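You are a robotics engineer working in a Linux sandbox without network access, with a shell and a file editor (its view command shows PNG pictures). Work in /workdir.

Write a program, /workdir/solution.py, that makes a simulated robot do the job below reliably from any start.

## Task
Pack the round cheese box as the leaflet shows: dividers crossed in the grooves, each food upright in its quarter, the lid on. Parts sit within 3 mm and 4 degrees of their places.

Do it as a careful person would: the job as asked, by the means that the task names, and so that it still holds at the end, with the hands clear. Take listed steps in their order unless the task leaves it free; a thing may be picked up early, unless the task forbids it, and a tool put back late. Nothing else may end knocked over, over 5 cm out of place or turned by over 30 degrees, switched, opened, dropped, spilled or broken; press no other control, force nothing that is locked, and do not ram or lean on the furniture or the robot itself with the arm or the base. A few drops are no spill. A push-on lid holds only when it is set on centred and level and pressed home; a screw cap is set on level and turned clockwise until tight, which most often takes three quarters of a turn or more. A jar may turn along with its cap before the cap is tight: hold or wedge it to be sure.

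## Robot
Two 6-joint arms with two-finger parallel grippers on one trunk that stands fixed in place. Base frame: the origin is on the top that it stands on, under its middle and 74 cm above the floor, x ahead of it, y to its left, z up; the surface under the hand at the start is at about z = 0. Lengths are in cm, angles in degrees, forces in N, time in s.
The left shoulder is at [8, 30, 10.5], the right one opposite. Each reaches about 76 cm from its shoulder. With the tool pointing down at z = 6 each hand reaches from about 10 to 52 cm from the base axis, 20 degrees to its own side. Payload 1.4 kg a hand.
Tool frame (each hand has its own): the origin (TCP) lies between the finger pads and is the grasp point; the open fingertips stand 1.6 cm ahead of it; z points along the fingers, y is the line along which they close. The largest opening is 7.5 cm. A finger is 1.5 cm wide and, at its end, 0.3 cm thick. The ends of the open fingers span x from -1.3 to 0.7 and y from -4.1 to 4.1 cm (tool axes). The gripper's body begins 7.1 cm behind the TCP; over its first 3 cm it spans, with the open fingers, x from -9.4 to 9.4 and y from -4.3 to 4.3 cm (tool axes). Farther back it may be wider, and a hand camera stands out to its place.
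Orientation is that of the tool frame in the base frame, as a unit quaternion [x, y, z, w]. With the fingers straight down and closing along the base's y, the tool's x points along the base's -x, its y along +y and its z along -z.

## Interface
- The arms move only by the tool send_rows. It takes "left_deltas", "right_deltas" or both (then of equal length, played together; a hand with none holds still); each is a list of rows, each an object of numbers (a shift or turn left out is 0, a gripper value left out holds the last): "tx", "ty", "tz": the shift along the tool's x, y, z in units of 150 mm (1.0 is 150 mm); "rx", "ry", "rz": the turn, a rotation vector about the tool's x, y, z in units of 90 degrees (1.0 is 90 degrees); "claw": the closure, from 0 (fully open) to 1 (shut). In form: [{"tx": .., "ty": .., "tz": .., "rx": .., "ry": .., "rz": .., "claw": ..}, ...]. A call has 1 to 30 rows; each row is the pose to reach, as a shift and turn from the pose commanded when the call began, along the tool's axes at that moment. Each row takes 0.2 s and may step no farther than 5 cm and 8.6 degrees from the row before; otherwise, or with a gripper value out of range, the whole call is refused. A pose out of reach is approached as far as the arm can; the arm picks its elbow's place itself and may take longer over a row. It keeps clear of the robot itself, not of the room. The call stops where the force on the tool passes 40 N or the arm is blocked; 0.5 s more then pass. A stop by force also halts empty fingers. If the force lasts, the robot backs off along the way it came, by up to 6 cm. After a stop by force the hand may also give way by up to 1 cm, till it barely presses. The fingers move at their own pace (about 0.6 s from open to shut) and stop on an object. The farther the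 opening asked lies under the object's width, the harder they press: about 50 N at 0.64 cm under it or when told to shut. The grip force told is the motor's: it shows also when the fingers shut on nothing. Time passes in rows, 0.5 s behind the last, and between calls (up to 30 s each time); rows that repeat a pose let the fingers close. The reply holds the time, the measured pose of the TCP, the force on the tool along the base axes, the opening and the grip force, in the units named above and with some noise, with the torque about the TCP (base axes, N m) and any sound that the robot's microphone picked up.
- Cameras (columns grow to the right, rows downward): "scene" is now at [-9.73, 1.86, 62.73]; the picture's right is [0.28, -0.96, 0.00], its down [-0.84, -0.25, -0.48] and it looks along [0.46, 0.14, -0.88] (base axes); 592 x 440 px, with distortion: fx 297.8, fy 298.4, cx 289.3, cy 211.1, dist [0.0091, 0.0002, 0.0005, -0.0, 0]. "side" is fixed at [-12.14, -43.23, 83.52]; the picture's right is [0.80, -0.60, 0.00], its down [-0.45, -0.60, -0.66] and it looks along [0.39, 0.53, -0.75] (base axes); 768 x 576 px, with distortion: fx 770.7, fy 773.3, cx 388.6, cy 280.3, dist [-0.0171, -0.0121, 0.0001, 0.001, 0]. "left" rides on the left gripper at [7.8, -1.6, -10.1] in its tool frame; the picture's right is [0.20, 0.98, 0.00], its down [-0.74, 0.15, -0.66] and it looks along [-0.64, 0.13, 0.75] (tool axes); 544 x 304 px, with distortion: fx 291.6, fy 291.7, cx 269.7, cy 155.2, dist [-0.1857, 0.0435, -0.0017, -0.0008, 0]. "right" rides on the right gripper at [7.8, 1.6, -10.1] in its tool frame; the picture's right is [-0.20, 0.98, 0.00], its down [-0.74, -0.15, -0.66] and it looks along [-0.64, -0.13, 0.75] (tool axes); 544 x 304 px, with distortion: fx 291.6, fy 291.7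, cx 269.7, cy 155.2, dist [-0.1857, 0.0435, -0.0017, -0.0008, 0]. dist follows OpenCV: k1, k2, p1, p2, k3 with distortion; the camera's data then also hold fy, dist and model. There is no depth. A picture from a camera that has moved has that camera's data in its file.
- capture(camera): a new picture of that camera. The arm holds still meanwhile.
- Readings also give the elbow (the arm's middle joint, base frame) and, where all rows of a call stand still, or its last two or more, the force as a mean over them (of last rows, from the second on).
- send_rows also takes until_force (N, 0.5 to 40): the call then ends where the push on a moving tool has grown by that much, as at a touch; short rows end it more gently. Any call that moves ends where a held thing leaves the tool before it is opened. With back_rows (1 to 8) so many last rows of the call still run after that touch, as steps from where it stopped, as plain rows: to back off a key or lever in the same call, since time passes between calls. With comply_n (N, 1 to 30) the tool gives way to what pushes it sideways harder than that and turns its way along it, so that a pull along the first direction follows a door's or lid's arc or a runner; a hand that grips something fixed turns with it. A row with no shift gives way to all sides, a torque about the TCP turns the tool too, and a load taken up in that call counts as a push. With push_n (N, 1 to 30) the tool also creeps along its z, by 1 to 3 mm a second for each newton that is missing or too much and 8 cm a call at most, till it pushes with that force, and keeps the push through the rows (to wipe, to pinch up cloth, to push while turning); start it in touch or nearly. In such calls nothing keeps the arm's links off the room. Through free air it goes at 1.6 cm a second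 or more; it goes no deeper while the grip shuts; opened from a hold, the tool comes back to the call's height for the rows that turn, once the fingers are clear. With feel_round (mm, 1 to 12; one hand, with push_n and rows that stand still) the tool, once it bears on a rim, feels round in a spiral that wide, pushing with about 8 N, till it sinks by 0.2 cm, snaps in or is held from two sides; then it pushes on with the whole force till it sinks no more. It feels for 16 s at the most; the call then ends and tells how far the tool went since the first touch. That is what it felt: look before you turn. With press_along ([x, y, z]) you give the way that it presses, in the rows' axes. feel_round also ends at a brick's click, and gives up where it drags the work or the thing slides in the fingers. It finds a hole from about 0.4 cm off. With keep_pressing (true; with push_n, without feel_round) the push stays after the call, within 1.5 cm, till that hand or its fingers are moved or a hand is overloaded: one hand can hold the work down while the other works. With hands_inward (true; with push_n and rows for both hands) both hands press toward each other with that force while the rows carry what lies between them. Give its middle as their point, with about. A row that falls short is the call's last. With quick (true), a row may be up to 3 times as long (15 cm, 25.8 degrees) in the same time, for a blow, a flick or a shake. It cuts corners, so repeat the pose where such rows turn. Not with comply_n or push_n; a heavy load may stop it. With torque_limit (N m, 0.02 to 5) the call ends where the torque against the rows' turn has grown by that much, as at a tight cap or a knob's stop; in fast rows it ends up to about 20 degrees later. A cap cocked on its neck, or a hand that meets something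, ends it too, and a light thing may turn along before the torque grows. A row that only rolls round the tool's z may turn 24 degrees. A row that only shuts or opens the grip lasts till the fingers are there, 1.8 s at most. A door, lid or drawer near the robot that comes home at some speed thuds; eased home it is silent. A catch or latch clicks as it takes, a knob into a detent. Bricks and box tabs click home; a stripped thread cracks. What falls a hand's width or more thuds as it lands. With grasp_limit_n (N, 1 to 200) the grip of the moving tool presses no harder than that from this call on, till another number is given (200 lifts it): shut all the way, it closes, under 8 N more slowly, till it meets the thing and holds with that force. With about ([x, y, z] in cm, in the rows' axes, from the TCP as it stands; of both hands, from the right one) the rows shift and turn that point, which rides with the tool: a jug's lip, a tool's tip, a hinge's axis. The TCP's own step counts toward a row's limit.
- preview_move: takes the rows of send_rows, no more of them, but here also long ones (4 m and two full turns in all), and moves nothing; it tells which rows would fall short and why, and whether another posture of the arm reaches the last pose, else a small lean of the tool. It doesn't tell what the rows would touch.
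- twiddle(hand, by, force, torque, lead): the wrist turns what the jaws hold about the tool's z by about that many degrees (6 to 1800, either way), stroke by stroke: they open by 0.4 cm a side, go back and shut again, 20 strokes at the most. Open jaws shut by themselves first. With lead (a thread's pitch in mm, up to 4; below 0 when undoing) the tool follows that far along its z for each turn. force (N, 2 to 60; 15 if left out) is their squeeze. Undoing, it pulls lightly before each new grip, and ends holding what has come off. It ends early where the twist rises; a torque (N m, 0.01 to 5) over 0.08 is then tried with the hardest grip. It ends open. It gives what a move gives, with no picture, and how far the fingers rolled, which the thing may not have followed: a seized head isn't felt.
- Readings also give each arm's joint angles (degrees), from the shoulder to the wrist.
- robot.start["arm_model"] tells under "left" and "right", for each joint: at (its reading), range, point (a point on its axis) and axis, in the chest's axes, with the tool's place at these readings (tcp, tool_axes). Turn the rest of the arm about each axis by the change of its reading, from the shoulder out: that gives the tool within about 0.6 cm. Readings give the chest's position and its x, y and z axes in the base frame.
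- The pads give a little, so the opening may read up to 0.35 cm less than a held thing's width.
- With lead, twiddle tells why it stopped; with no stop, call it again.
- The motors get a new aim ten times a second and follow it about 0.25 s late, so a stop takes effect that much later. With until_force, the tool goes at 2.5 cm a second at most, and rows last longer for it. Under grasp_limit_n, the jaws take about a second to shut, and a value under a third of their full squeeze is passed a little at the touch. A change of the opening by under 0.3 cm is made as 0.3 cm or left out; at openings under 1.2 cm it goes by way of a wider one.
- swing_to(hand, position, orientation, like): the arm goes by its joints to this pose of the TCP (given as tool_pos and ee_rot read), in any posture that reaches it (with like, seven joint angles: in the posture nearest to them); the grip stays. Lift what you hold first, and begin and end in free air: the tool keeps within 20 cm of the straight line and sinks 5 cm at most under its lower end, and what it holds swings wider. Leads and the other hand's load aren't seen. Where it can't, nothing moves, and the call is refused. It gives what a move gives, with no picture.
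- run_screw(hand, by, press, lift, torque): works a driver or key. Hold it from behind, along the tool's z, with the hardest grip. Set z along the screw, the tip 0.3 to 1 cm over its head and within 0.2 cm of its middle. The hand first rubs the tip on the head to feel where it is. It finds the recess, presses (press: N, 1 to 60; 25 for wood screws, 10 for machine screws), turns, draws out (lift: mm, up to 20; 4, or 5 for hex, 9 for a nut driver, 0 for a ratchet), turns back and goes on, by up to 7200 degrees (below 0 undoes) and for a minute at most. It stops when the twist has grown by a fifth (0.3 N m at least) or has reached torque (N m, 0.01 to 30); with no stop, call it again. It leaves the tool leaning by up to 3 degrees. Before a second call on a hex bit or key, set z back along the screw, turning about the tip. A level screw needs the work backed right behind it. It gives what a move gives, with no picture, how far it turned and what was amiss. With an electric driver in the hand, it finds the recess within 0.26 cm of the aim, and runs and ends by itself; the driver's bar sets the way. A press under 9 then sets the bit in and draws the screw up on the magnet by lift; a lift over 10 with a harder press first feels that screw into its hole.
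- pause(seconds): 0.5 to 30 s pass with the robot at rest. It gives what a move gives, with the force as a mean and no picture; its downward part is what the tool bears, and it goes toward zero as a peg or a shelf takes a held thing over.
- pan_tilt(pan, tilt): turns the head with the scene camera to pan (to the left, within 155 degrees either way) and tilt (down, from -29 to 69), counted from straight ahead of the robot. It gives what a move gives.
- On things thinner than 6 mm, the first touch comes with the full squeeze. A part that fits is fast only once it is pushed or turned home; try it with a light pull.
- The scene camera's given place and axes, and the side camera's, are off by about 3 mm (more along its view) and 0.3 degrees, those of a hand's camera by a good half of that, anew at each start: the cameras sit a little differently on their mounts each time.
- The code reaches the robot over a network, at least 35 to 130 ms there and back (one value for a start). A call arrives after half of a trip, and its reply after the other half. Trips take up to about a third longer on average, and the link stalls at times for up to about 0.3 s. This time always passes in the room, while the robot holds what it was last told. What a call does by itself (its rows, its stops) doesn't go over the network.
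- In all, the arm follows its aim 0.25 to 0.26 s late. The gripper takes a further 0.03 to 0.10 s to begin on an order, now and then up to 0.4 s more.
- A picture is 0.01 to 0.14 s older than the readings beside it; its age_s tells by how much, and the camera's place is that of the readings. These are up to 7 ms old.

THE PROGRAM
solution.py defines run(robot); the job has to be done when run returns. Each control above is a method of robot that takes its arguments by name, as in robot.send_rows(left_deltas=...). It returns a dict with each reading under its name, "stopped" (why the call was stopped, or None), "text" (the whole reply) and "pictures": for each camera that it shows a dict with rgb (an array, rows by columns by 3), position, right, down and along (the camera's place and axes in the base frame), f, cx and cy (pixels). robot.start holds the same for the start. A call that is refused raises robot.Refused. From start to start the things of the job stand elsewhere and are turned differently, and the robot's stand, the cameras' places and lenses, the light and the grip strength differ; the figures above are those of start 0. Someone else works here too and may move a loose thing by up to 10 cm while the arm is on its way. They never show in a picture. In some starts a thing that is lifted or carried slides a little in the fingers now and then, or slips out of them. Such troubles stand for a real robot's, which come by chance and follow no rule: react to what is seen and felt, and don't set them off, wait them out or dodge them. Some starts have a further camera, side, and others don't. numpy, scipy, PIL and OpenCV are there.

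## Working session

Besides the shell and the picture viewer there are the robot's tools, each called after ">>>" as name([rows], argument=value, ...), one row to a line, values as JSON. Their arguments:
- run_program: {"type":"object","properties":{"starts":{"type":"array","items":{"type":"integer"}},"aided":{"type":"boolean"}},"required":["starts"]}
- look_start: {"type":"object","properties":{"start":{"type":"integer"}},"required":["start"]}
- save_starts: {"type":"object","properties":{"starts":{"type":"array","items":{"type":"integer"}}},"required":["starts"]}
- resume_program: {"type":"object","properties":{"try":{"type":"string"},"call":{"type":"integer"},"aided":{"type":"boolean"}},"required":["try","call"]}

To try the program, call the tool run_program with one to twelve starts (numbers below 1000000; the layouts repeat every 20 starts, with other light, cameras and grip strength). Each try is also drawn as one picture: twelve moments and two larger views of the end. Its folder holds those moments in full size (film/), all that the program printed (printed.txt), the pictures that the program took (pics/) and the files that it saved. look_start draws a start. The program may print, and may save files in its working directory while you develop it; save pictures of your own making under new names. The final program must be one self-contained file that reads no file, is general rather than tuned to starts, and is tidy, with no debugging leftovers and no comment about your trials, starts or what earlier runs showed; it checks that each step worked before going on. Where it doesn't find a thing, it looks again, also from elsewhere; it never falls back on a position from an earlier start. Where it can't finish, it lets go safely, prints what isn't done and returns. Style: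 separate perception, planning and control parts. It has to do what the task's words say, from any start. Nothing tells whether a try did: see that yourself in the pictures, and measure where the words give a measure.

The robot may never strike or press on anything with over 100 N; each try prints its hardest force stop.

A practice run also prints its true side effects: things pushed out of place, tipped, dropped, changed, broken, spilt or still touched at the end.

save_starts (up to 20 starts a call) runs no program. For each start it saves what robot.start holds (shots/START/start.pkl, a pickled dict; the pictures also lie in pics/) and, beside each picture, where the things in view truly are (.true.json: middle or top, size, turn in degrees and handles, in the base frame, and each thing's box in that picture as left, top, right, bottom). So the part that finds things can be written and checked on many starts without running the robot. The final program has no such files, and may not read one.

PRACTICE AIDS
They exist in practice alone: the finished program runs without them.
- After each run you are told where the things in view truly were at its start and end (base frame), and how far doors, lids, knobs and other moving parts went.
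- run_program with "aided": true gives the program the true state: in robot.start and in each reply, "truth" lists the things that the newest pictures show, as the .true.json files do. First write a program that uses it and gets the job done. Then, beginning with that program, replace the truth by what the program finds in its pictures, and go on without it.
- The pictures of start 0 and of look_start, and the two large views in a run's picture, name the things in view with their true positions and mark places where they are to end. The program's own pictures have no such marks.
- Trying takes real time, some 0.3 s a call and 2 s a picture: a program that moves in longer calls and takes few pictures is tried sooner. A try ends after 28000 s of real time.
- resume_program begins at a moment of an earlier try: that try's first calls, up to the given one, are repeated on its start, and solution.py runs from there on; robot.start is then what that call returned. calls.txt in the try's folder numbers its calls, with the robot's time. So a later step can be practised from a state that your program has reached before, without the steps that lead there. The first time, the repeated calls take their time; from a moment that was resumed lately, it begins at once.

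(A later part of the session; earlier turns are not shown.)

```bash
cd /workdir; cat src/p0_geometry.py src/p1_models.py
```

```text
"""Pack the round cheese box: two crossed dividers, four foods, then the lid.

The file has these parts:
  geometry    poses and rotations
  models      the shapes of the arms and of the things
  perception  edge fits in the pictures, fused into one belief about things and arm errors
  planning    grips, viewpoints and routes that are in reach and clear of everything
  control     moving one arm and its fingers
  job         the steps of the leaflet, each checked, and recovery from setbacks

Lengths are in cm, angles in degrees, forces in N. Poses are 4 x 4 matrices, or stacks of them.
"""
from collections import namedtuple
from contextlib import contextmanager, suppress
from copy import copy

import cv2
import numpy as np
from scipy.spatial.transform import Rotation

HANDS = ("left", "right")


class Setback(Exception):
    """A step did not work out; the job looks around again and retries."""


# ======================================================================================
# Geometry
# ======================================================================================

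X, Y, Z = np.eye(3)


def unit(v):
    return v / (np.linalg.norm(v, axis=-1, keepdims=True) + 1e-12)


def dot(a, b):
    return (a * b).sum(-1)


def wrap(angle, period=360):
    return (angle + period / 2) % period - period / 2


def heading(v):
    return np.degrees(np.arctan2(v[..., 1], v[..., 0]))


def level(angle):
    """The level unit vector with this heading."""
    a = np.radians(angle)
    return np.stack([np.cos(a), np.sin(a), np.zeros_like(a)], -1)


def rotation(vector):
    vector = np.asarray(vector, float)
    matrices = Rotation.from_rotvec(vector.reshape(-1, 3), degrees=True).as_matrix()
    return matrices.reshape(vector.shape[:-1] + (3, 3))


def about(axis, angle):
    return rotation(np.multiply.outer(angle, axis))


def pose(R=np.eye(3), p=(0, 0, 0)):
    R, p = np.asarray(R, float), np.asarray(p, float)
    T = np.zeros(np.broadcast_shapes(R.shape[:-2], p.shape[:-1]) + (4, 4))
    T[..., :3, :3], T[..., :3, 3], T[..., 3, 3] = R, p, 1
    return T


def invert(T):
    R = np.swapaxes(T[..., :3, :3], -1, -2)
    return pose(R, -dot(R, T[..., None, :3, 3]))


def apply(T, points):
    return points @ np.swapaxes(T[..., :3, :3], -1, -2) + T[..., None, :3, 3]


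def twist(x):
    """The pose given by a shift and a rotation vector."""
    return pose(rotation(x[..., 3:]), x[..., :3])


def untwist(T):
    turn = Rotation.from_matrix(T[..., :3, :3].reshape(-1, 3, 3)).as_rotvec(degrees=True)
    return np.concatenate([T[..., :3, 3], turn.reshape(T.shape[:-2] + (3,))], -1)


def raised(T, height):
    return pose(p=np.multiply.outer(height, Z)) @ T


def tilt_of(T):
    return np.degrees(np.arccos(np.clip(T[2, 2], -1, 1)))


def grid(*axes):
    """All combinations of the values, as one array per axis."""
    return [a.ravel() for a in np.meshgrid(*axes, indexing="ij")]


FINGERS_DOWN = np.diag([-1.0, 1.0, -1.0])


def tool_pose(p, yaw, pitch, roll=0.0):
    """The hand's camera looks towards yaw; a positive pitch points the fingers that way too."""
    return pose(about(Z, yaw) @ about(-Y, pitch) @ about(X, roll) @ FINGERS_DOWN, p)


def tool_angles(T):
    R = T[..., :3, :3] @ FINGERS_DOWN
    return (heading(R[..., 0]), np.degrees(np.arcsin(R[..., 2, 0])),
            np.degrees(np.arctan2(R[..., 2, 1], R[..., 2, 2])))


def read_tool(reply, hand):
    return pose(Rotation.from_quat(reply[hand + "_ee_rot"]).as_matrix(), reply[hand + "_tool_pos"])


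def read_camera(picture):
    axes = np.array([picture["right"], picture["down"], picture["along"]]).T
    return pose(Rotation.from_matrix(axes).as_matrix(), picture["position"])


# ======================================================================================
# Models: the arms
# ======================================================================================

MAX_OPENING = 7.5
# Cross sections of a finger in the tool frame: z, x of its back, x of its front, thickness.
FINGER = np.array([(1.6, 0.6, -0.5, 0.3), (-0.9, 0.65, -3.1, 0.75), (-3.0, 0.7, -5.8, 1.5),
                   (-5.5, 0.7, -9.0, 2.3), (-9.0, 0.7, -9.0, 2.3)])
PALM = np.array([(x, y, z) for x in (0.7, -3, -6, -9.5) for y in (-5, -2.5, 0, 2.5, 5)
                 for z in (-6.5, -9)])


def ball_gap(centres, radii, other_centres, other_radii):
    gaps = np.linalg.norm(centres[..., :, None, :] - other_centres[..., None, :, :], axis=-1)
    return (gaps - radii[:, None] - other_radii).min((-1, -2))


def finger_corners(z, opening):
    """Corners of both fingers' cross sections at the heights z, indexed [finger, height, corner]."""
    back, front, thick = (np.interp(z, FINGER[::-1, 0], FINGER[::-1, k]) for k in (1, 2, 3))
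    return np.array([[(x, side * (opening / 2 + y), z) for x in (back, front) for y in (0 * z, thick)]
                     for side in (-1, 1)]).transpose(0, 3, 1, 2)


class Linkage:
    """Closed-form kinematics of one arm: a turning base, three pitch joints, a side and a roll joint."""

    MIN_BEND = 22
    UPPER_ARM, WHOLE_ARM, HAND = slice(0, 6), slice(0, -4), slice(-3, None)  # parts of the chain of links

    def __init__(self, start, hand):
        model, used = start["arm_model"][hand], [0, 1, 3, 4, 5, 6]
        points = np.array(model["point"])[used] + start["chest position"]
        axes = np.array(model["axis"])[used]
        tool = pose(np.array(model["tool_axes"]).T, np.add(model["tcp"], start["chest position"]))
        wrist = points[5] + axes[5] * dot(points[4] - points[5], axes[5])
        self.wrist = apply(invert(tool), wrist[None])[0]
        self.base = points[0] * (1, 1, 0)
        self.shoulder = np.linalg.norm((points[1] - points[0])[:2]), points[1, 2]
        self.lengths = np.linalg.norm(np.diff([*points[1:4], wrist], axis=0), axis=1)
        zero = self.solve(tool)[0] - np.array(model["at"])[used]
        self.limits = np.array(model["range"])[used] + zero[:, None]
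        self.limits[0] = -120, 120
        self.limits[2, 0] = self.MIN_BEND
        self.mount = invert(read_tool(start, hand)) @ read_camera(start["pictures"][hand])

    def solve(self, T):
        """Joint angles, a point on each joint's axis, and the axes, for the tool pose T."""
        upper, fore, short = self.lengths
        wrist = T[..., :3, :3] @ self.wrist + T[..., :3, 3]
        out = unit((wrist - self.base) * (1, 1, 0))
        across, fingers = np.cross(Z, out), T[..., :3, 2]
        down = unit(fingers - across * dot(fingers, across)[..., None])
        side_axis = np.cross(down, across)
        shoulder = self.base + out * self.shoulder[0] + Z * self.shoulder[1]
        knuckle = wrist - short * down
        span = np.linalg.norm(knuckle - shoulder, axis=-1)
        bend = np.arccos(np.clip((span ** 2 - upper ** 2 - fore ** 2) / (2 * upper * fore), -1, 1))
        lean = (np.arctan2(dot(knuckle - shoulder, out), (knuckle - shoulder)[..., 2])
                - np.arctan2(fore * np.sin(bend), upper + fore * np.cos(bend)))
        elbow = shoulder + upper * (out * np.sin(lean)[..., None] + Z * np.cos(lean)[..., None])
        dip = np.pi - np.arctan2(dot(down, out), -down[..., 2])
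        angles = np.stack([np.arctan2(out[..., 1], out[..., 0]), lean, bend, dip - lean - bend,
                           np.arcsin(dot(fingers, across)),
                           np.arctan2(dot(side_axis, T[..., :3, 1]), -dot(side_axis, T[..., :3, 0]))], -1)
        points = np.stack(np.broadcast_arrays(self.base, shoulder, elbow, knuckle, wrist, wrist), -2)
        axes = np.stack(np.broadcast_arrays(Z, across, across, across, side_axis, fingers), -2)
        return np.degrees(angles), points, axes

    def slack(self, T):
        """Degrees left to the nearest joint limit; negative when T is out of reach."""
        angles = self.solve(T)[0]
        return np.minimum(angles - self.limits[:, 0], self.limits[:, 1] - angles).min(-1)

    def turned(self, T, angles):
        """The tool pose T after each joint has turned by its angle."""
        _, points, axes = self.solve(T)
        for joint in range(5, -1, -1):
            R = rotation(axes[..., joint, :] * angles[..., joint, None])
            T = pose(R, points[..., joint, :] - dot(R, points[..., None, joint, :])) @ T
        return T

    def gravity(self, T):
        """Rough torque (N m) of the arm's weight about each joint."""
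        _, points, axes = self.solve(T)
        _, shoulder, elbow, knuckle = np.moveaxis(points, -2, 0)[:4]
        hand = T[..., :3, :3] @ (self.wrist + 4.6 * Z) + T[..., :3, 3]
        loads = [((shoulder + elbow) / 2, 0.8, 1), (elbow, 0.5, 1), ((elbow + knuckle) / 2, 0.6, 2),
                 (knuckle, 0.4, 2), (hand, 0.9, 5)]
        return sum(dot(axes, np.cross(centre[..., None, :] - points, -0.0981 * mass * Z)) * (np.arange(6) <= joint)
                   for centre, mass, joint in loads)

    def links(self, T):
        """Centres and radii of a chain of balls that covers the arm, the hand's motor and its camera."""
        points = self.solve(T)[1]
        motor, stalk, camera = np.moveaxis(apply(T, np.array(
            [self.wrist + 5.5 * Z, self.mount[:3, 3] * (0.4, 0.5, 1.1), self.mount[:3, 3]])), -2, 0)
        chain = [(points[..., 0, :] + 6 * Z, 5.5)]
        for a, b, count, radius in ((1, 2, 5, 4.8), (2, 3, 5, 4.5), (3, 4, 2, 4.0)):
            chain += [(points[..., a, :] + (points[..., b, :] - points[..., a, :]) * k / count, radius)
                      for k in range(count)]
        chain += [(points[..., 4, :], 4.0), (motor, 3.5), (stalk, 2.0), (camera, 2.3)]
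        return np.stack([c for c, _ in chain], -2), np.array([r for _, r in chain])

    def self_gap(self, T):
        """From the hand to its own shoulder and upper arm; the robot won't go where this is negative."""
        centres, radii = self.links(T)
        hand = np.concatenate([centres[..., self.HAND, :], apply(T, PALM)], -2)
        sizes = np.r_[radii[self.HAND] + 0.4, np.full(len(PALM), 0.8)]
        return ball_gap(hand, sizes, centres[..., self.UPPER_ARM, :], radii[self.UPPER_ARM])

    def balls(self, T, opening):
        """The chain of links, with points on the palm and along the edges of the fingers."""
        centres, radii = self.links(T)
        heights = np.r_[np.arange(1.6, -2.5, -0.4), -3, -4, -5.5]
        hand = np.vstack([finger_corners(heights, opening).reshape(-1, 3), PALM])
        sizes = np.r_[np.zeros(len(hand) - len(PALM)), np.full(len(PALM), 0.8)]
        return np.concatenate([apply(T, hand), centres], -2), np.r_[sizes, radii]


# ======================================================================================
# Models: the things
# ======================================================================================
# A thing's frame has its origin under its middle, z up. Colours are "tones": the logarithms of
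# brightness, of red over green and of green over blue, less those of the wooden table.
# An edge is a row of: point, tangent, a direction across it, and the way the tone changes in
# that direction (zero if it may change in any way).
# A patch is a row of: point, tone, tolerance.

ANY, BRIGHTER, GREENER, YELLOWER = np.array([(0, 0, 0), (1, 0, 0), (-0.45, -0.89, 0), (0.5, 0.4, 0.77)])
WOOD = (0.0, 0.0, 0.0, 0.4, 0.06, 0.09)
TRAY_FLOOR = 0.4


def edges_along(points, tangents, across, change):
    return np.hstack(np.broadcast_arrays(points, tangents, np.array(across, float), change))


def line_edges(a, b, count, across, change):
    a, b = np.array(a, float), np.array(b, float)
    return edges_along(a + np.outer((np.arange(count) + 0.5) / count, b - a), unit(b - a), across, change)


def spokes(count):
    return level((np.arange(count) + 0.5) * 360 / count)


def ring_edges(out, radius, z, across, change):
    return edges_along(out * radius + z * Z, np.cross(Z, out), across, change)


def facing(out, eye, radius):
    """The spokes on the side of a cylinder that the eye sees squarely."""
    return out[out @ eye > radius + 0.2 * np.hypot(*eye[:2])]


def drum_edges(eye, radius, low, high, fillet, count=40, top=True, foot=True):
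    """The outline of an upright cylinder with rounded rims."""
    out, rows = spokes(count), []
    far = out @ eye < radius
    for z, arc, wanted in ((high - fillet, out[far], top), (low + fillet, out[~far], foot)):
        if wanted:
            core, tangent = arc * (radius - fillet) + z * Z, np.cross(Z, arc)
            normal = unit(np.cross(tangent, eye - core))
            normal *= np.sign(dot(normal, arc))[:, None]
            rows.append(edges_along(core + fillet * normal, tangent, normal, ANY))
    distance = np.hypot(*eye[:2])
    if distance > radius + 1:
        for side in level(heading(eye) + np.array([-1, 1]) * np.degrees(np.arccos(radius / distance))):
            rows.append(line_edges(side * radius + (low + fillet) * Z, side * radius + (high - fillet) * Z,
                                   max(2, round(2 * (high - low))), side, ANY))
    return np.vstack(rows)


def patches_at(points, colour):
    return np.hstack([points, np.tile(colour, (len(points), 1))])


def block_distance(points, centre, half):
    gap = np.abs(points - centre) - half
    return np.linalg.norm(np.maximum(gap, 0), axis=-1) + np.minimum(gap.max(-1), 0)


def drum_distance(points, radius, low, high, bore=None):
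    r = np.hypot(points[..., 0], points[..., 1])
    radial = r - radius if bore is None else np.maximum(r - radius, bore - r)
    axial = np.maximum(low - points[..., 2], points[..., 2] - high)
    return np.hypot(np.maximum(radial, 0), np.maximum(axial, 0)) + np.minimum(np.maximum(radial, axial), 0)


class Thing:
    """A shape that can be found in pictures and kept clear of."""

    name = ""
    radius = height = 0.0
    symmetry = 0  # the least turn about z that leaves it unchanged; 0 for a round thing

    def edges(self, eye):
        """The edges that show from the eye, which is given in the thing's frame."""
        raise NotImplementedError

    def patches(self, eye):
        """Spots of known colour that show from the eye."""
        raise NotImplementedError

    def distance(self, points):
        """Signed distance from the thing's surface."""
        return drum_distance(points, self.radius, 0, self.height)

    def outline(self):
        """Points round its underside."""
        return spokes(16) * self.radius


class Box(Thing):
    name, radius, height = "box", 8.7, 5.6
    bore, floor, rib_radius, rib_top = 8.33, 0.5, 7.54, 4.8
    band = (-0.95, -0.5, -0.12, 0.45, 0.2, 0.16)

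    def __init__(self):
        self.grooves_known = False
        self.filled = set()  # headings of the pairs of grooves that hold a divider

    def shows_inside(self, eye, edges):
        points = edges[:, :3]
        at_rim = points + (eye - points) * ((self.height - points[:, 2]) / (eye[2] - points[:, 2]))[:, None]
        return edges[np.hypot(at_rim[:, 0], at_rim[:, 1]) < self.bore - 0.2]

    def groove_edges(self, eye):
        """The ribs beside the empty grooves, and the tops of the dividers in the others."""
        rows = [np.zeros((0, 12))]
        for yaw in (0, 90, 180, 270):
            out = level(yaw)
            for side in (np.cross(Z, out), np.cross(out, Z)):
                if yaw % 180 in self.filled:
                    top = side * Divider.width / 2 + (self.floor + Divider.height) * Z
                    rows.append(line_edges(top + 0.8 * out, top + 7.4 * out, 14, -side,
                                           BRIGHTER if side @ eye > 1 else ANY))
                elif out @ eye < 5.5:
                    for offset, across in ((0.264, side), (0.70, -side)):
                        foot = out * self.rib_radius + side * offset
                        rows.append(line_edges(foot + Z, foot + 4.1 * Z, 12, across, BRIGHTER))
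        return self.shows_inside(eye, np.vstack(rows))

    def edges(self, eye):
        out = spokes(120)
        far, near, floor = out[out @ eye < 6], out[out @ eye > 11], out[::2][out[::2] @ eye < 5]
        rows = [ring_edges(far, self.bore, self.height, far, BRIGHTER),
                ring_edges(out, self.radius, self.height, out, ANY),
                ring_edges(near, 8.75, 1.226, Z, GREENER), ring_edges(near, 8.75, 3.309, -Z, GREENER),
                self.shows_inside(eye, ring_edges(floor, self.bore, 0.42, -floor, BRIGHTER))]
        return np.vstack(rows + [self.groove_edges(eye)] * self.grooves_known)

    def patches(self, eye):
        return np.vstack([patches_at(facing(spokes(24), eye, 8.75) * 8.75 + 2.27 * Z, self.band),
                          patches_at(spokes(12) * 8.52 + self.height * Z, (0.1, 0, 0, 0.5, 0.08, 0.12))])

    def distance(self, points):
        ribs = np.stack([np.abs(points[..., :2]).max(-1), np.abs(points[..., :2]).min(-1), points[..., 2]], -1)
        return np.minimum.reduce([drum_distance(points, self.radius, 0, self.height, self.bore),
                                  drum_distance(points, self.radius, 0, self.floor),
                                  block_distance(ribs, (8.0, 0, 2.4), (0.45, 0.7, 2.4))])


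class Leaflet(Thing):
    """The leaflet's foot runs along x, and it leans back towards y."""

    name, radius, height, symmetry = "leaflet", 21.0, 26.5, 360
    slope = about(-X, 29)
    paper = (0.2, -0.1, -0.18, 0.25, 0.04, 0.05)

    def edges(self, eye):
        up, half = self.slope[:, 2], self.radius * X
        return np.vstack([line_edges(0.4 * up - half, 0.4 * up + half, 40, up, (0.4, -0.45, -0.8))]
                         + [line_edges(s * half + up, s * half + 12 * up, 12, s * X, ANY) for s in (-1, 1)])

    def patches(self, eye):
        row = np.outer(np.linspace(-19.5, 19.5, 10), X)
        return np.vstack([patches_at(row + 2.2 * self.slope[:, 2], self.paper),
                          patches_at(row[::3] - 1.5 * Y, WOOD),
                          patches_at(np.outer((-23, 23), X) + Y, WOOD)])

    def distance(self, points):
        return block_distance(points @ self.slope, (0, 5, 15), (self.radius, 5, 16))


class Part(Thing):
    """A thing to be packed."""

    width = 0.0        # between the fingers
    squeeze = 0.0      # of the grip
    play = (1.2, 2.0)  # by how much the open fingers are wider than it: at least, and where there is room
    seat = None        # its pose in the packed box, whose x points right and y away from the robot

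    def grips(self):
        """Tool poses in the part's frame to choose from, and how well each holds it."""
        raise NotImplementedError

    def turns(self):
        """Turns about z that leave it unchanged."""
        return pose(about(Z, np.arange(0.0, 360, self.symmetry or 7.5)))


class Divider(Part):
    radius, height, width, symmetry, squeeze = 8.2, 4.4, 0.4, 180, 40
    entry, pushes = Box.rib_top, (8, 12)
    colour = (-0.5, 0.1, 0.09, 0.55, 0.07, 0.1)

    def __init__(self, name, notch_up, yaw):
        self.name, self.notch_up, self.yaw = name, notch_up, yaw
        self.seat = pose(about(Z, yaw), Box.floor * Z)

    def notch_edges(self, eye, up):
        y, (low, high) = np.sign(eye[1]) * 0.2, (2.4, 4.1) if up else (0.3, 2.0)
        return np.vstack([line_edges((x, y, low), (x, y, high), 5, X, ANY) for x in (-0.27, 0.27)])

    def edges(self, eye):
        near, top = np.sign(eye[1]) * 0.2, self.height
        rows = [self.notch_edges(eye, self.notch_up)]
        for s in (-1, 1):
            rows += [line_edges((0.8 * s, -near, top), (7.8 * s, -near, top), 18, -near * Y, ANY),
                     line_edges((0.8 * s, near, top), (7.8 * s, near, top), 18, -near * Y, BRIGHTER)]
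            if abs(eye[1]) > 1:
                rows.append(line_edges((0.8 * s, near, 0), (7.8 * s, near, 0), 18, -Z, ANY))
            end = s * self.radius * X + (-near if s * eye[0] > self.radius else near) * Y
            rows.append(line_edges(end + 0.4 * Z, end + 4.0 * Z, 12, s * X, ANY))
        return np.vstack(rows)

    def patches(self, eye):
        x, z = grid((-7.4, -5, -2.5, 2.5, 5, 7.4), (2.2, 3.6))
        return patches_at(np.c_[x, 0 * x, z], self.colour)

    def distance(self, points):
        return block_distance(points, (0, 0, self.height / 2), (self.radius, self.width / 2, self.height / 2))

    def outline(self):
        return np.outer(np.linspace(-self.radius, self.radius, 17), X)

    def grips(self):
        offset, pitch = grid((-3.2, -2.6, 2.6, 3.2), np.arange(-10.0, 41, 5))
        tips = np.c_[offset, 0 * offset, 0 * offset + self.height - 2.1]
        merit = -np.abs(pitch - 18) / 60 - np.abs(offset) / 10 + 0.1 * (offset > 0)
        return tool_pose(tips, 0, pitch) @ pose(p=-FINGER[0, 0] * Z), merit


class Food(Part):
    """A round food; rings are its printed edges: radius, height and the change of tone upwards."""

    play = (0.45, 1.6)

    def __init__(self, name, quarter, radius, height, fillet, squeeze, top, side, rings=()):
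        self.name, self.radius, self.height, self.fillet = name, radius, height, fillet
        self.top, self.side, self.rings = top, side, rings
        self.width, self.squeeze = 2 * radius, squeeze
        self.seat = pose(p=(3.25 * quarter[0], 3.25 * quarter[1], Box.floor))

    def silhouette(self, eye):
        return drum_edges(eye, self.radius, 0, self.height, self.fillet)

    def edges(self, eye):
        near = facing(spokes(40), eye, self.radius)
        return np.vstack([self.silhouette(eye)]
                         + [ring_edges(near, r, z, Z, change) for r, z, change in self.rings])

    def patches(self, eye):
        z, colour = self.side
        return np.vstack([patches_at(spokes(8) * (self.radius - 0.7) + self.height * Z, self.top),
                          patches_at(facing(spokes(12), eye, self.radius) * self.radius + z * Z, colour)])

    def grips(self):
        shift, depth, pitch = grid((-0.4, 0.0, 0.4, 0.8), (1.3, 1.7), np.arange(10.0, 41, 5))
        tips = np.c_[shift, 0 * shift, self.height - depth]
        merit = -np.abs(pitch - 20) / 100 - np.abs(shift) / 4 + depth / 4
        return tool_pose(tips, 0, pitch) @ pose(p=-FINGER[0, 0] * Z), merit


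class Jar(Food):
    cap_radius, cap_foot = 2.03, 3.33

    def silhouette(self, eye):
        return np.vstack([drum_edges(eye, self.cap_radius, self.cap_foot, self.height, 0.05, foot=False),
                          drum_edges(eye, self.radius, 0, 3.2, 0.2, top=False)])


class Lid(Part):
    name, radius, height, width, squeeze = "lid", 9.14, 4.0, 2.54, 40
    entry, pushes = Box.height, (20, 30)
    top, knob_foot = 1.62, 2.5
    seat = pose(p=4.4 * Z)

    def edges(self, eye):
        out = spokes(100)
        near = facing(out, eye, self.radius)
        return np.vstack([drum_edges(eye, self.width / 2, self.knob_foot, self.height, 0.25, count=24),
                          ring_edges(out, self.radius, self.top, out, ANY),
                          ring_edges(near, self.radius, 0, Z, ANY),
                          ring_edges(out, 7.29, self.top, out, GREENER),
                          ring_edges(out, 7.64, self.top, -out, GREENER)])

    def patches(self, eye):
        return np.vstack([patches_at(spokes(4) * 0.6 + self.height * Z, (-0.7, 0.12, -0.1, 0.45, 0.1, 0.12)),
                          patches_at(spokes(8) * 8.4 + self.top * Z, (0.2, -0.01, 0.03, 0.35, 0.06, 0.09))])

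    def distance(self, points):
        return np.minimum(drum_distance(points, self.radius, 0, self.top),
                          drum_distance(points, self.width / 2, 0, self.height))

    def grips(self):
        pitch = np.arange(5.0, 36, 5)
        return tool_pose((self.top + 0.65) * Z, 0, pitch) @ pose(p=-FINGER[0, 0] * Z), -np.abs(pitch - 18) / 60


def leaflet_steps():
    """The parts in the order in which the leaflet packs them, each with its seat."""
    red, white = (-0.6, 0.7, -0.22, 0.6, 0.3, 0.12), (0.25, -0.11, -0.17, 0.45, 0.05, 0.07)
    return [
        Divider("divider with its notch up", True, 0),
        Divider("divider with its notch down", False, 90),
        Food("cheddar", (1, 1), 2.28, 3.72, 0.28, 6, red, (2.0, red)),
        Food("crackers", (-1, 1), 2.155, 4.05, 0.05, 6,
             (0.12, 0.08, 0.18, 0.35, 0.06, 0.08), (2.0, (-0.7, -0.6, -0.6, 0.6, 0.3, 0.25)),
             [(2.15, 1.15, -YELLOWER), (2.15, 2.85, YELLOWER), (2.13, 4.03, BRIGHTER)]),
        Food("goat cheese", (-1, -1), 2.1, 3.5, 0.15, 5,
             white, (2.4, (-0.1, -0.08, -0.14, 0.45, 0.06, 0.08)), [(2.06, 3.46, BRIGHTER)]),
        Jar("jar", (1, -1), 2.09, 4.27, 0.05, 12,
            (-0.2, 0.1, 0.58, 0.7, 0.12, 0.25), (1.5, (-0.3, -0.07, -0.12, 0.6, 0.08, 0.12)),
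            [(2.09, 0.67, BRIGHTER), (2.09, 2.28, -BRIGHTER), (2.03, 3.33, YELLOWER)]),
        Lid(),
    ]
```

```bash
cd /workdir; cat src/p2_perception.py
```

```text
# ======================================================================================
# Perception: finding a shape in one picture
# ======================================================================================

TONE_MIX = np.array([[0.3, 1, 0], [0.55, -1, 1], [0.15, 0, -1]], np.float32)
GAMMA = 2.4

Fit = namedtuple("Fit", "pose information pull edges_seen edges_found colour")


class View:
    """One picture, with its lens and a mask of the pixels that the robot itself doesn't cover."""

    def __init__(self, camera, picture):
        self.camera, self.read_pose = camera, read_camera(picture)
        self.focal = np.array([picture["f"], picture.get("fy", picture["f"])])
        self.centre = np.array([picture["cx"], picture["cy"]])
        self.distortion = picture.get("dist", np.zeros(5))
        rgb = picture["rgb"].astype(np.float32)
        self.light = cv2.GaussianBlur(((rgb + 14) / 128) ** GAMMA, (0, 0), 0.6)
        tone = np.log(cv2.GaussianBlur(rgb, (0, 0), 0.6) + 20) @ TONE_MIX
        wood = tone[::4, ::4][(tone[::4, ::4] > (4.2, 0.1, 0.2)).all(-1)]
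        self.tone = tone - (np.median(wood, 0) if len(wood) > 200 else np.float32((5.0, 0.2, 0.3)))
        self.burnt = cv2.blur((rgb[..., [1, 0, 1]] > 246).astype(np.float32), (3, 3))
        self.free = np.zeros(rgb.shape[:2], np.uint8)
        self.free[2:-2, 2:-2] = 1

    def project(self, T, points):
        q = apply(T, points)
        depth = np.maximum(q[..., 2], 0.5)
        x, y = q[..., 0] / depth, q[..., 1] / depth
        k1, k2, p1, p2, k3 = self.distortion
        r2 = np.minimum(x * x + y * y, 4)
        k = 1 + r2 * (k1 + r2 * (k2 + r2 * k3))
        return np.stack([x * k + 2 * p1 * x * y + p2 * (r2 + 2 * x * x),
                         y * k + p1 * (r2 + 2 * y * y) + 2 * p2 * x * y], -1) * self.focal + self.centre

    @staticmethod
    def sample(image, pixels, mode=cv2.INTER_LINEAR):
        flat = pixels.reshape(-1, 2).astype(np.float32)
        rows = np.resize(flat, (len(flat) // 1024 + 1, 1024, 2))
        values = cv2.remap(image, rows, None, mode).reshape((-1,) + image.shape[2:])
        return values[:len(flat)].reshape(pixels.shape[:-1] + image.shape[2:])

    def shows(self, pixels):
        return self.sample(self.free, pixels, cv2.INTER_NEAREST) > 0

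    def hide(self, T, points, margin=4):
        """Mask the convex hull of the points, if they lie before the camera."""
        if apply(T, points)[:, 2].min() > 0.5:
            hull = cv2.convexHull(np.round(self.project(T, points)).astype(np.int32))
            cv2.fillConvexPoly(self.free, hull, 0)
            cv2.polylines(self.free, [hull], True, 0, 2 * margin)

    def normals(self, T, edges):
        """Where the edges lie in the picture, and the unit vectors across them."""
        pixels = self.project(T, edges[:, :3])
        along = self.project(T, edges[:, :3] + 0.01 * edges[:, 3:6]) - pixels
        across = self.project(T, edges[:, :3] + 0.01 * edges[:, 6:9]) - pixels
        normal = unit(along[..., ::-1] * (-1, 1))
        return pixels, normal * np.where(dot(normal, across) < 0, -1, 1)[..., None]


def edge_strength(step, change):
    return np.where(change.any(-1), dot(step, change), np.linalg.norm(step, axis=-1))


def mean_seen(values, seen, unseen=0.25):
    """The mean over the last axis, drawn towards a middling value where little is seen."""
    weights = np.where(seen, 1, 0.35)
    return (np.where(seen, values, unseen) * weights).sum(-1) / np.maximum(weights.sum(-1), 1e-6)


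def edge_score(view, T, edges, span):
    pixels, normal = view.normals(T, edges)
    step = view.sample(view.tone, pixels + span * normal) - view.sample(view.tone, pixels - span * normal)
    return mean_seen(np.clip(edge_strength(step, edges[:, 9:]) / 0.2, -0.5, 1), view.shows(pixels))


def colour_match(view, T, patches):
    pixels = view.project(T, patches[:, :3])
    off = (view.sample(view.tone, pixels) - patches[:, 3:6]) / patches[:, 6:]
    off = np.where((off < 0) & (view.sample(view.burnt, pixels) > 0.3), 0, off)
    return np.exp(-dot(off, off) / 4), view.shows(pixels)


def thinned(rows, count):
    return rows[::max(1, round(len(rows) / count))]


def match_edges(view, T, edges, reach):
    """Look across each edge for the nearest clear step of tone; gives pixels, normals and weights."""
    pixels, normal = view.normals(T, edges)
    offsets = np.arange(-reach - 1.5, reach + 1.6, 0.5)
    line = pixels[:, None] + offsets[:, None] * normal[:, None]
    light = sum(view.sample(view.light, line + k * normal[:, None, ::-1] * (-1, 1)) for k in (-1.2, 0, 1.2))
    profile = light / (light.mean(1, keepdims=True) + 1e-4) @ TONE_MIX / GAMMA
    strength = edge_strength(profile[:, 4:] - profile[:, :-4], edges[:, None, 9:])
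    before, at, after, offsets = strength[:, :-2], strength[:, 1:-1], strength[:, 2:], offsets[3:-3]
    peaks = (at >= before) & (at > after) & view.shows(line[:, 3:-3])
    appeal = peaks * np.sqrt(np.maximum(at, 0)) * np.exp(-0.5 * (offsets / reach) ** 2)
    best = np.arange(len(edges)), appeal.argmax(1)
    shift = offsets[best[1]] + 0.25 * (before - after)[best] / np.minimum((before - 2 * at + after)[best], -1e-6)
    weight = np.clip((at[best] - 0.025) / 0.08, 0, 1) * (appeal[best] > 0)
    return pixels + (shift * (weight > 0))[:, None] * normal, normal, weight


class Search:
    """Finds a thing near its expected pose in the camera's frame.

    spread is the covariance of that pose, as a twist in the thing's frame. unblocked tells
    which of some points in that frame no other thing hides.
    """

    def __init__(self, view, thing, expected, spread, unblocked):
        self.view, self.thing, self.unblocked = view, thing, unblocked
        self.expected, self.spread, self.root = expected, spread, np.linalg.cholesky(spread)
        points = thing.edges(invert(expected)[:3, 3])[:, :3]
        pixels = view.project(self.pose_at(np.vstack([np.zeros(6), self.root.T])), points)
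        self.in_view = view.shows(pixels[0])
        self.in_view[self.in_view] = unblocked(points[self.in_view])
        self.blur = np.sqrt(np.median(((pixels[1:] - pixels[0]) ** 2).sum((0, 2))))  # in pixels

    def pose_at(self, x):
        return self.expected @ twist(x)

    def model(self, T):
        eye = invert(T)[:3, 3]
        return [rows[self.unblocked(rows[:, :3])] for rows in (self.thing.edges(eye), self.thing.patches(eye))]

    def rough(self, random):
        """A likely twist, by sampling ever closer round the best poses so far."""
        edges, patches = self.model(self.expected)
        edges, root, blur = thinned(edges, 90), self.root, self.blur
        best, step = np.zeros((1, 6)), 1.4
        while step * blur > 2.5:
            draws = best[random.integers(len(best), size=700)] + step * random.standard_normal((700, 6))
            draws = np.vstack([best, draws])
            T = self.pose_at(draws @ root.T)
            score = (edge_score(self.view, T, edges, np.clip(step * blur / 5, 1.5, 4))
                     + 0.6 * mean_seen(*colour_match(self.view, T, patches)) - 0.004 * dot(draws, draws))
            best, step = draws[np.argsort(-score)[:12]], step * 0.45
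        return root @ best[0]

    def refine(self, x):
        """Fit the edges robustly, starting from the twist x."""
        view, prior = self.view, np.linalg.inv(self.spread)
        for reach in (5, 4, 3, 2, 2):
            edges, patches = self.model(self.pose_at(x))
            edges = edges[view.shows(view.project(self.pose_at(x), edges[:, :3]))]
            if len(edges) < 12:
                return None
            target, normal, weight = match_edges(view, self.pose_at(x), edges, reach)
            nudged = self.pose_at(x) @ twist(np.vstack([np.zeros(6), 1e-3 * np.eye(6)]))
            offsets = dot(view.project(nudged, edges[:, :3]) - target, normal)
            residual, J, step = offsets[0], (offsets[1:] - offsets[0]).T / 1e-3, np.zeros(6)
            for scale in np.geomspace(reach, max(0.6, reach / 5), 8):
                weighted = J.T * weight / (1 + ((residual + J @ step) / scale) ** 2) ** 2 / max(1, scale) ** 2
                step = -np.linalg.solve(weighted @ J + prior, weighted @ residual + prior @ x)
            x, residual = untwist(twist(x) @ twist(step)), residual + J @ step
        match, seen = colour_match(view, self.pose_at(x), patches)
        return Fit(self.pose_at(x), weighted @ J, -weighted @ residual, len(edges),
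                   np.mean(np.minimum(2 * weight, 1) * (np.abs(residual) < 1)),
                   match[seen].mean() if seen.sum() > 2 else np.nan)

    def run(self, random):
        """The best fit, or None if too little of the thing is in view to judge."""
        if self.in_view.sum() < 16 or (self.blur > 12 and self.in_view.mean() < 0.3):
            return None
        unmoved = self.refine(np.zeros(6))
        moved = [self.refine(x) for x in (self.rough(random), self.rough(random)) if x.any()]
        return max(filter(None, [unmoved, *moved]), default=None,
                   key=lambda fit: fit_merit(fit) + 0.04 * (fit is unmoved))


def fit_merit(fit):
    return fit.edges_found + 0.5 * np.nan_to_num(fit.colour, nan=0.4)


def is_sound(fit):
    return fit is not None and fit.edges_found > 0.45 and not fit.colour < 0.3


def scan_table(view, world, thing, count=5):
    """The likeliest upright poses of the thing anywhere on the table; world is seen from the camera."""
    eye = invert(world)[:3, 3]
    x, y = grid(np.arange(6, 58, 0.6), np.arange(-42, 72, 0.6))
    spots = np.c_[x, y, 0 * x + TRAY_FLOOR / 2]
    yaws = {0: [0.0], 180: np.arange(-84.0, 90, 6), 360: np.arange(-44.0, 45, 4)}[thing.symmetry]
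    model_eye = np.array([0, -35.0, eye[2]])
    edges, patches = thinned(thing.edges(model_eye), 80), thing.patches(model_eye)
    shortlist = []
    for yaw in yaws:
        T = pose(about(Z, heading(spots - eye) - 90 + yaw), spots)
        colour = mean_seen(*colour_match(view, world @ T, patches), unseen=0.1)
        keep = np.argsort(-colour)[:3000 // len(yaws)]
        shortlist.append((T[keep], colour[keep]))
    T, colour = map(np.concatenate, zip(*shortlist))
    T = T[np.argsort(-colour - edge_score(view, world @ T, edges, 1.6))]
    found = []
    while len(T) and len(found) < count:
        found.append(T[0])
        T = T[np.linalg.norm(T[:, :2, 3] - T[0, :2, 3], axis=1) > 2.5]
    return found


def find_trays(view, world):
    """Outlines of the trays on the table, and their bare spots as rows of x, y and free radius."""
    cell = 0.5
    x, y = np.meshgrid(np.arange(0, 60, cell), np.arange(-50, 80, cell), indexing="ij")
    pixels = view.project(world, np.stack([x, y, 0 * x + TRAY_FLOOR], -1))
    tone = view.sample(view.tone, pixels)
    blue = ((tone[..., 1] < -0.15) & (tone[..., 2] < -0.2) & view.shows(pixels)).astype(np.uint8)
    count, labels = cv2.connectedComponents(cv2.morphologyEx(blue, cv2.MORPH_OPEN, np.ones((2, 2), np.uint8)))
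    outlines = [cv2.convexHull(np.c_[x[labels == k], y[labels == k]].astype(np.float32))
                for k in range(1, count) if (labels == k).sum() > 240]
    room = cv2.distanceTransform(blue, cv2.DIST_L2, 5) * cell
    return outlines, np.stack([x, y, room], -1)[room > 0]


# ======================================================================================
# Perception: the belief about where everything truly is
# ======================================================================================

NUDGED = np.array([0.5, 0.5, 0, 0, 0, 2])   # how far a standing thing may have been pushed
SLIPPED = np.array([0.4, 0, 0.4, 0, 5, 0])  # how far a held thing may have slid in the fingers


class Belief:
    """An extended Kalman filter over the things' poses and the errors of the arms and cameras.

    The arms' readings are off by degrees, so each picture of a thing also calibrates the arm
    that took it. A thing's pose is kept relative to its carrier: the table (None), the box or
    a hand. Methods that take x work on a stack of states, which gives their derivatives.
    """

    PLAY = np.array([0.08, 0.08, 0.1, 0.15, 0.25, 0.25])  # joint errors that change as the arm moves

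    def __init__(self, start, linkages):
        self.linkages = linkages
        self.mean, self.cov, self.slots = np.zeros(0), np.zeros((0, 0)), {}
        self.carrier, self.anchor, self.lost = {}, {}, set()
        self.reading = {hand: read_tool(start, hand) for hand in HANDS}
        self.opening = {hand: start[hand + "_grip_width"] for hand in HANDS}
        self.head = read_camera(start["pictures"]["scene"])
        self.reset("scene", [0.3, 0.3, 0.5, 0.3, 0.3, 0.3])
        for hand in HANDS:
            self.reset((hand, "offset"), [1, 1, 1.2, 2, 3, 3.5])
            self.reset((hand, "flex"), [0.01, 0.1, 0.15, 0.4, 0.6, 0.3], [0, 0.1, 0.2, 0.6, 1, 0.5])
            self.reset((hand, "play"), self.PLAY)
            self.reset((hand, "shift"), [1, 1, 1])
            self.reset((hand, "mount"), [0.17, 0.17, 0.2, 0.2, 0.2, 0.2])

    @contextmanager
    def supposing(self):
        """Whatever is changed within this block is undone at its end."""
        saved = {name: copy(value) for name, value in vars(self).items()}
        yield
        vars(self).update(saved)

    def reset(self, key, sigma, mean=0.0):
        if key not in self.slots:
            self.slots[key] = slice(len(self.mean), len(self.mean) + len(sigma))
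            self.mean, self.cov = np.pad(self.mean, (0, len(sigma))), np.pad(self.cov, (0, len(sigma)))
        slot = self.slots[key]
        self.mean[slot], self.cov[slot], self.cov[:, slot] = mean, 0, 0
        self.loosen(key, sigma)

    def loosen(self, key, sigma):
        self.cov[self.slots[key], self.slots[key]] += np.diag(np.square(sigma))

    def value(self, key, x):
        return (self.mean if x is None else x)[..., self.slots[key]]

    def note_reading(self, hand, reading):
        step = untwist(invert(self.reading[hand]) @ reading)
        kept = np.exp(-(np.linalg.norm(step[:3]) + np.linalg.norm(step[3:]) / 3) / 12)
        slot = self.slots[hand, "play"]
        self.mean[slot] *= kept
        self.cov[slot] *= kept
        self.cov[:, slot] *= kept
        self.loosen((hand, "play"), self.PLAY * np.sqrt(1 - kept ** 2))
        self.reading[hand] = reading

    def tool(self, hand, x=None, reading=None):
        """The true pose of the tool."""
        T = self.reading[hand] if reading is None else reading
        errors = (self.value((hand, "offset"), x) + self.value((hand, "play"), x)
                  + self.value((hand, "flex"), x) * self.linkages[hand].gravity(T))
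        return pose(p=self.value((hand, "shift"), x)) @ self.linkages[hand].turned(T, errors)

    def reading_for(self, hand, target, rounds=4):
        """What the arm reads when its tool truly is at the target."""
        reading = target
        for _ in range(rounds):
            reading = reading @ invert(self.tool(hand, reading=reading)) @ target
        return reading

    def camera(self, name, x=None):
        if name == "scene":
            return self.head @ twist(self.value("scene", x))
        return self.tool(name, x) @ self.linkages[name].mount @ twist(self.value((name, "mount"), x))

    def place(self, item, x=None):
        """The true pose of the table (None), a hand or a thing."""
        if item is None:
            return np.eye(4)
        if item in HANDS:
            return self.tool(item, x)
        return self.place(self.carrier[item], x) @ self.anchor[item] @ twist(self.value(item, x))

    def relative(self, item, to, x=None):
        return invert(self.place(to, x)) @ self.place(item, x)

    def things(self):
        """The things whose places are known."""
        return [thing for thing, carrier in self.carrier.items() if not {thing, carrier} & self.lost]

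    def load(self, hand):
        return next((thing for thing in self.things() if self.carrier[thing] == hand), None)

    def put(self, thing, T, sigma):
        """Begin anew with the thing at the true pose T."""
        self.anchor[thing], self.carrier[thing] = T, None
        self.reset(thing, sigma)
        self.lost.discard(thing)

    def forget(self, thing):
        """The thing, and so what it carries, has to be searched for."""
        if self.carrier.get(thing) in HANDS:
            self.hand_over(thing, None)
        self.lost.add(thing)

    def swap(self, a, b):
        for table in (self.slots, self.anchor, self.carrier):
            table[a], table[b] = table[b], table[a]

    def hand_over(self, thing, carrier, sigma=np.zeros(6), turn=np.eye(4)):
        """The thing moves with the carrier from now on; its frame is turned and then trusted to sigma."""
        anchor, J = self.linearise(lambda x: self.relative(thing, carrier, x) @ turn)
        change = np.eye(len(self.mean))
        change[self.slots[thing]] = J
        self.cov = change @ self.cov @ change.T
        self.carrier[thing], self.anchor[thing], self.mean[self.slots[thing]] = carrier, anchor, 0
        self.loosen(thing, sigma)

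    def linearise(self, function):
        T = function(self.mean + np.vstack([0 * self.mean, 1e-4 * np.eye(len(self.mean))]))
        return T[0], untwist(invert(T[0]) @ T[1:]).T / 1e-4

    def fuse(self, function, measured, information, pull=np.zeros(6), noise=np.zeros((6, 6))):
        """Take in a measurement of the pose function(x), given in information form."""
        before = self.mean
        for _ in range(3):
            T, J = self.linearise(lambda x: invert(measured) @ function(x))
            error = untwist(T) + J @ (before - self.mean)
            gain = self.cov @ J.T @ np.linalg.inv(np.eye(6) + information @ (J @ self.cov @ J.T + noise))
            self.mean = before + gain @ (pull - information @ error)
        self.cov = self.cov - gain @ information @ J @ self.cov
        self.cov = (self.cov + self.cov.T) / 2

    def constrain(self, thing, to, measured, sigma):
        """Take in that the thing has this pose relative to a carrier; sigma may be infinite."""
        self.fuse(lambda x: self.relative(thing, to, x), measured, np.diag(np.array(sigma, float) ** -2))


class Vision:
    """Takes pictures and feeds what they show into the belief."""

    def __init__(self, robot, belief):
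        self.robot, self.belief = robot, belief
        self.random = np.random.default_rng(0)
        self.trays, self.bare = [], np.zeros((0, 3))

    def capture(self, camera):
        return self.view(camera, self.robot.capture(camera=camera)["pictures"][camera])

    def overview(self):
        """A picture from the head, from which the trays are mapped."""
        view = self.capture("scene")
        self.trays, self.bare = find_trays(view, invert(self.belief.camera("scene")))
        return view

    def bare_spots(self, part):
        """Spots on the trays with room for the part to stand."""
        return self.bare[self.bare[:, 2] > part.radius + 0.8] * (1, 1, 0) + TRAY_FLOOR * Z

    def view(self, camera, picture):
        belief, view = self.belief, View(camera, picture)
        if camera in HANDS:
            belief.note_reading(camera, view.read_pose @ invert(belief.linkages[camera].mount))
        else:
            belief.head = view.read_pose
        world = invert(belief.camera(camera))
        for hand in HANDS:
            T = world @ belief.tool(hand)
            for finger in finger_corners(FINGER[:, 0], belief.opening[hand]):
                for sections in zip(finger, finger[1:]):
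                    view.hide(T, np.vstack(sections), 5 if hand == camera else 3)
            view.hide(T, PALM)
            centres, radii = belief.linkages[hand].links(belief.tool(hand))
            shown = Linkage.WHOLE_ARM if hand == camera else slice(None)
            for centre, radius in zip(apply(world, centres)[shown], radii[shown]):
                view.hide(pose(p=centre), spokes(12) * radius * 0.9, 1)
        return view

    def unblocked(self, view, thing, T):
        """A test for points of the thing at the true pose T: does no other thing hide them?"""
        belief = self.belief
        eye = belief.camera(view.camera)[:3, 3]
        others = [(other, invert(belief.place(other))) for other in belief.things()
                  if other is not thing and not isinstance(other, Leaflet)]
        steps = np.arange(0.5, 14, 0.3)[:, None]

        def test(points):
            points = apply(T, points)
            rays = points[:, None] + unit(eye - points)[:, None] * steps
            clear = np.ones(len(points), bool)
            for other, frame in others:
                local = apply(frame, rays)
                if len(points) and np.linalg.norm(local[..., :2], axis=-1).min() < other.radius + 0.2:
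                    clear &= other.distance(local).min(1) > 0.08
            return clear
        return test

    def noise(self, view, thing, T):
        """Covariance of a fit's error from small faults in the model and the lens."""
        eye = invert(T)[:3, 3]
        distance = np.linalg.norm(eye)
        bias = 0.01 + 0.15 * distance / view.focal[0]
        noise = np.diag([1.5 * bias] * 3 + [np.degrees(bias / thing.radius)] * 3) ** 2
        noise[:3, :3] += np.outer(eye, eye) * (bias / thing.radius) ** 2
        return noise

    def search(self, view, thing, doubt=np.zeros(6)):
        belief = self.belief
        expected, J = belief.linearise(lambda x: invert(belief.camera(view.camera, x)) @ belief.place(thing, x))
        spread = J @ belief.cov @ J.T + self.noise(view, thing, expected) + np.diag(np.square(doubt))
        return Search(view, thing, expected, spread, self.unblocked(view, thing, belief.place(thing)))

    def observe(self, view, thing, doubt=np.zeros(6)):
        """Update the belief from the picture. True: seen; False: not there; None: out of view.

        doubt is how far the thing may have shifted unnoticed; it counts only if the picture says so.
        """
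        belief, search = self.belief, self.search(view, thing, doubt)
        in_passing = not doubt.any() and search.blur > 5
        fit = None if in_passing and search.in_view.mean() < 0.75 else search.run(self.random)
        if fit is None:
            return None
        off = untwist(invert(search.expected) @ fit.pose)

        def surprise(spread):
            return off @ np.linalg.solve(np.eye(6) + fit.information @ spread, fit.information @ off)

        if not is_sound(fit) or surprise(search.spread) > 40:
            return False
        if surprise(search.spread - np.diag(np.square(doubt))) > surprise(search.spread) + 10:
            belief.loosen(thing, doubt)
        belief.fuse(lambda x: invert(belief.camera(view.camera, x)) @ belief.place(thing, x),
                    fit.pose, fit.information, fit.pull, self.noise(view, thing, fit.pose))
        return True

    def stand(self, thing, T):
        """Believe that the thing stands upright about at T, on a tray or on the table."""
        spot = float(T[0, 3]), float(T[1, 3])
        if thing.symmetry:
            yaw = heading(T[:, 0])
        else:
            yaw = heading(self.belief.place(thing)[:, 0]) if thing in self.belief.carrier else -90
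        if not isinstance(thing, Part):
            z, z_sigma = 0, 0.02
        elif any(cv2.pointPolygonTest(tray, spot, True) > 1 for tray in self.trays):
            z, z_sigma = TRAY_FLOOR, 0.03
        else:
            z, z_sigma = TRAY_FLOOR / 2, TRAY_FLOOR / 2
        self.belief.put(thing, pose(about(Z, yaw), (*spot, z)),
                        [0.6, 0.6, z_sigma, 0.1, 0.1, 3 if thing.symmetry else 0.01])

    def discover(self, view, thing):
        """Look for a missing thing where it was, then all over the table where no known thing stands."""
        belief = self.belief
        if thing in belief.carrier and self.observe(view, thing, NUDGED):
            belief.lost.discard(thing)
            return
        taken = [(other, invert(belief.place(other))) for other in belief.things()]
        options = []
        for T in scan_table(view, invert(belief.camera(view.camera)), thing):
            middle = T[None, :3, 3] + 0.5 * thing.height * Z
            if all(other.distance(apply(frame, middle))[0] > 1.2 for other, frame in taken):
                with belief.supposing():
                    self.stand(thing, T)
                    fit = self.search(view, thing).run(self.random)
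                if is_sound(fit):
                    options.append((fit_merit(fit), belief.camera(view.camera) @ fit.pose))
        if options:
            self.stand(thing, max(options, key=lambda option: option[0])[1])
            if not self.observe(view, thing):
                belief.forget(thing)

    def notch_height(self, view, divider):
        """Positive if the picture shows a gap in the divider's upper half, negative for the lower."""
        T = invert(self.belief.camera(view.camera)) @ self.belief.place(divider)
        x, z = np.meshgrid(np.r_[-1.4, 1.4, np.arange(-0.4, 0.5, 0.1)], (0.6, 1.1, 1.6, 2.8, 3.3, 3.8))
        tone = view.sample(view.tone, view.project(T, np.stack([x, 0 * x, z], -1)))
        gap = np.linalg.norm(tone[:, 2:] - tone[:, :2].mean(1, keepdims=True), axis=-1)
        return gap[3:].mean(0).max() - gap[:3].mean(0).max()

    def tell_dividers_apart(self, view, up, down):
        if self.notch_height(view, up) < self.notch_height(view, down):
            self.belief.swap(up, down)

    def find_grooves(self, view, box):
        """Turn the box's frame, by less than 45 degrees, so that its x runs through a pair of grooves."""
        belief = self.belief
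        T = invert(belief.camera(view.camera)) @ belief.place(box)
        options = []
        for yaw in np.arange(-45, 45, 0.5):
            turned = T @ pose(about(Z, yaw))
            edges = box.groove_edges(invert(turned)[:3, 3])
            pixels, normal = view.normals(turned, edges)
            step = view.sample(view.tone, pixels + 1.5 * normal) - view.sample(view.tone, pixels - 1.5 * normal)
            options.append(((np.clip(edge_strength(step, edges[:, 9:]), -0.3, 0.3) * view.shows(pixels)).sum(), yaw))
        support, yaw = max(options)
        if support > np.median(options, 0)[0] + 4:
            belief.hand_over(box, None, [0.05, 0.05, 0, 0, 0, 1], pose(about(Z, yaw)))
            box.grooves_known = True
```

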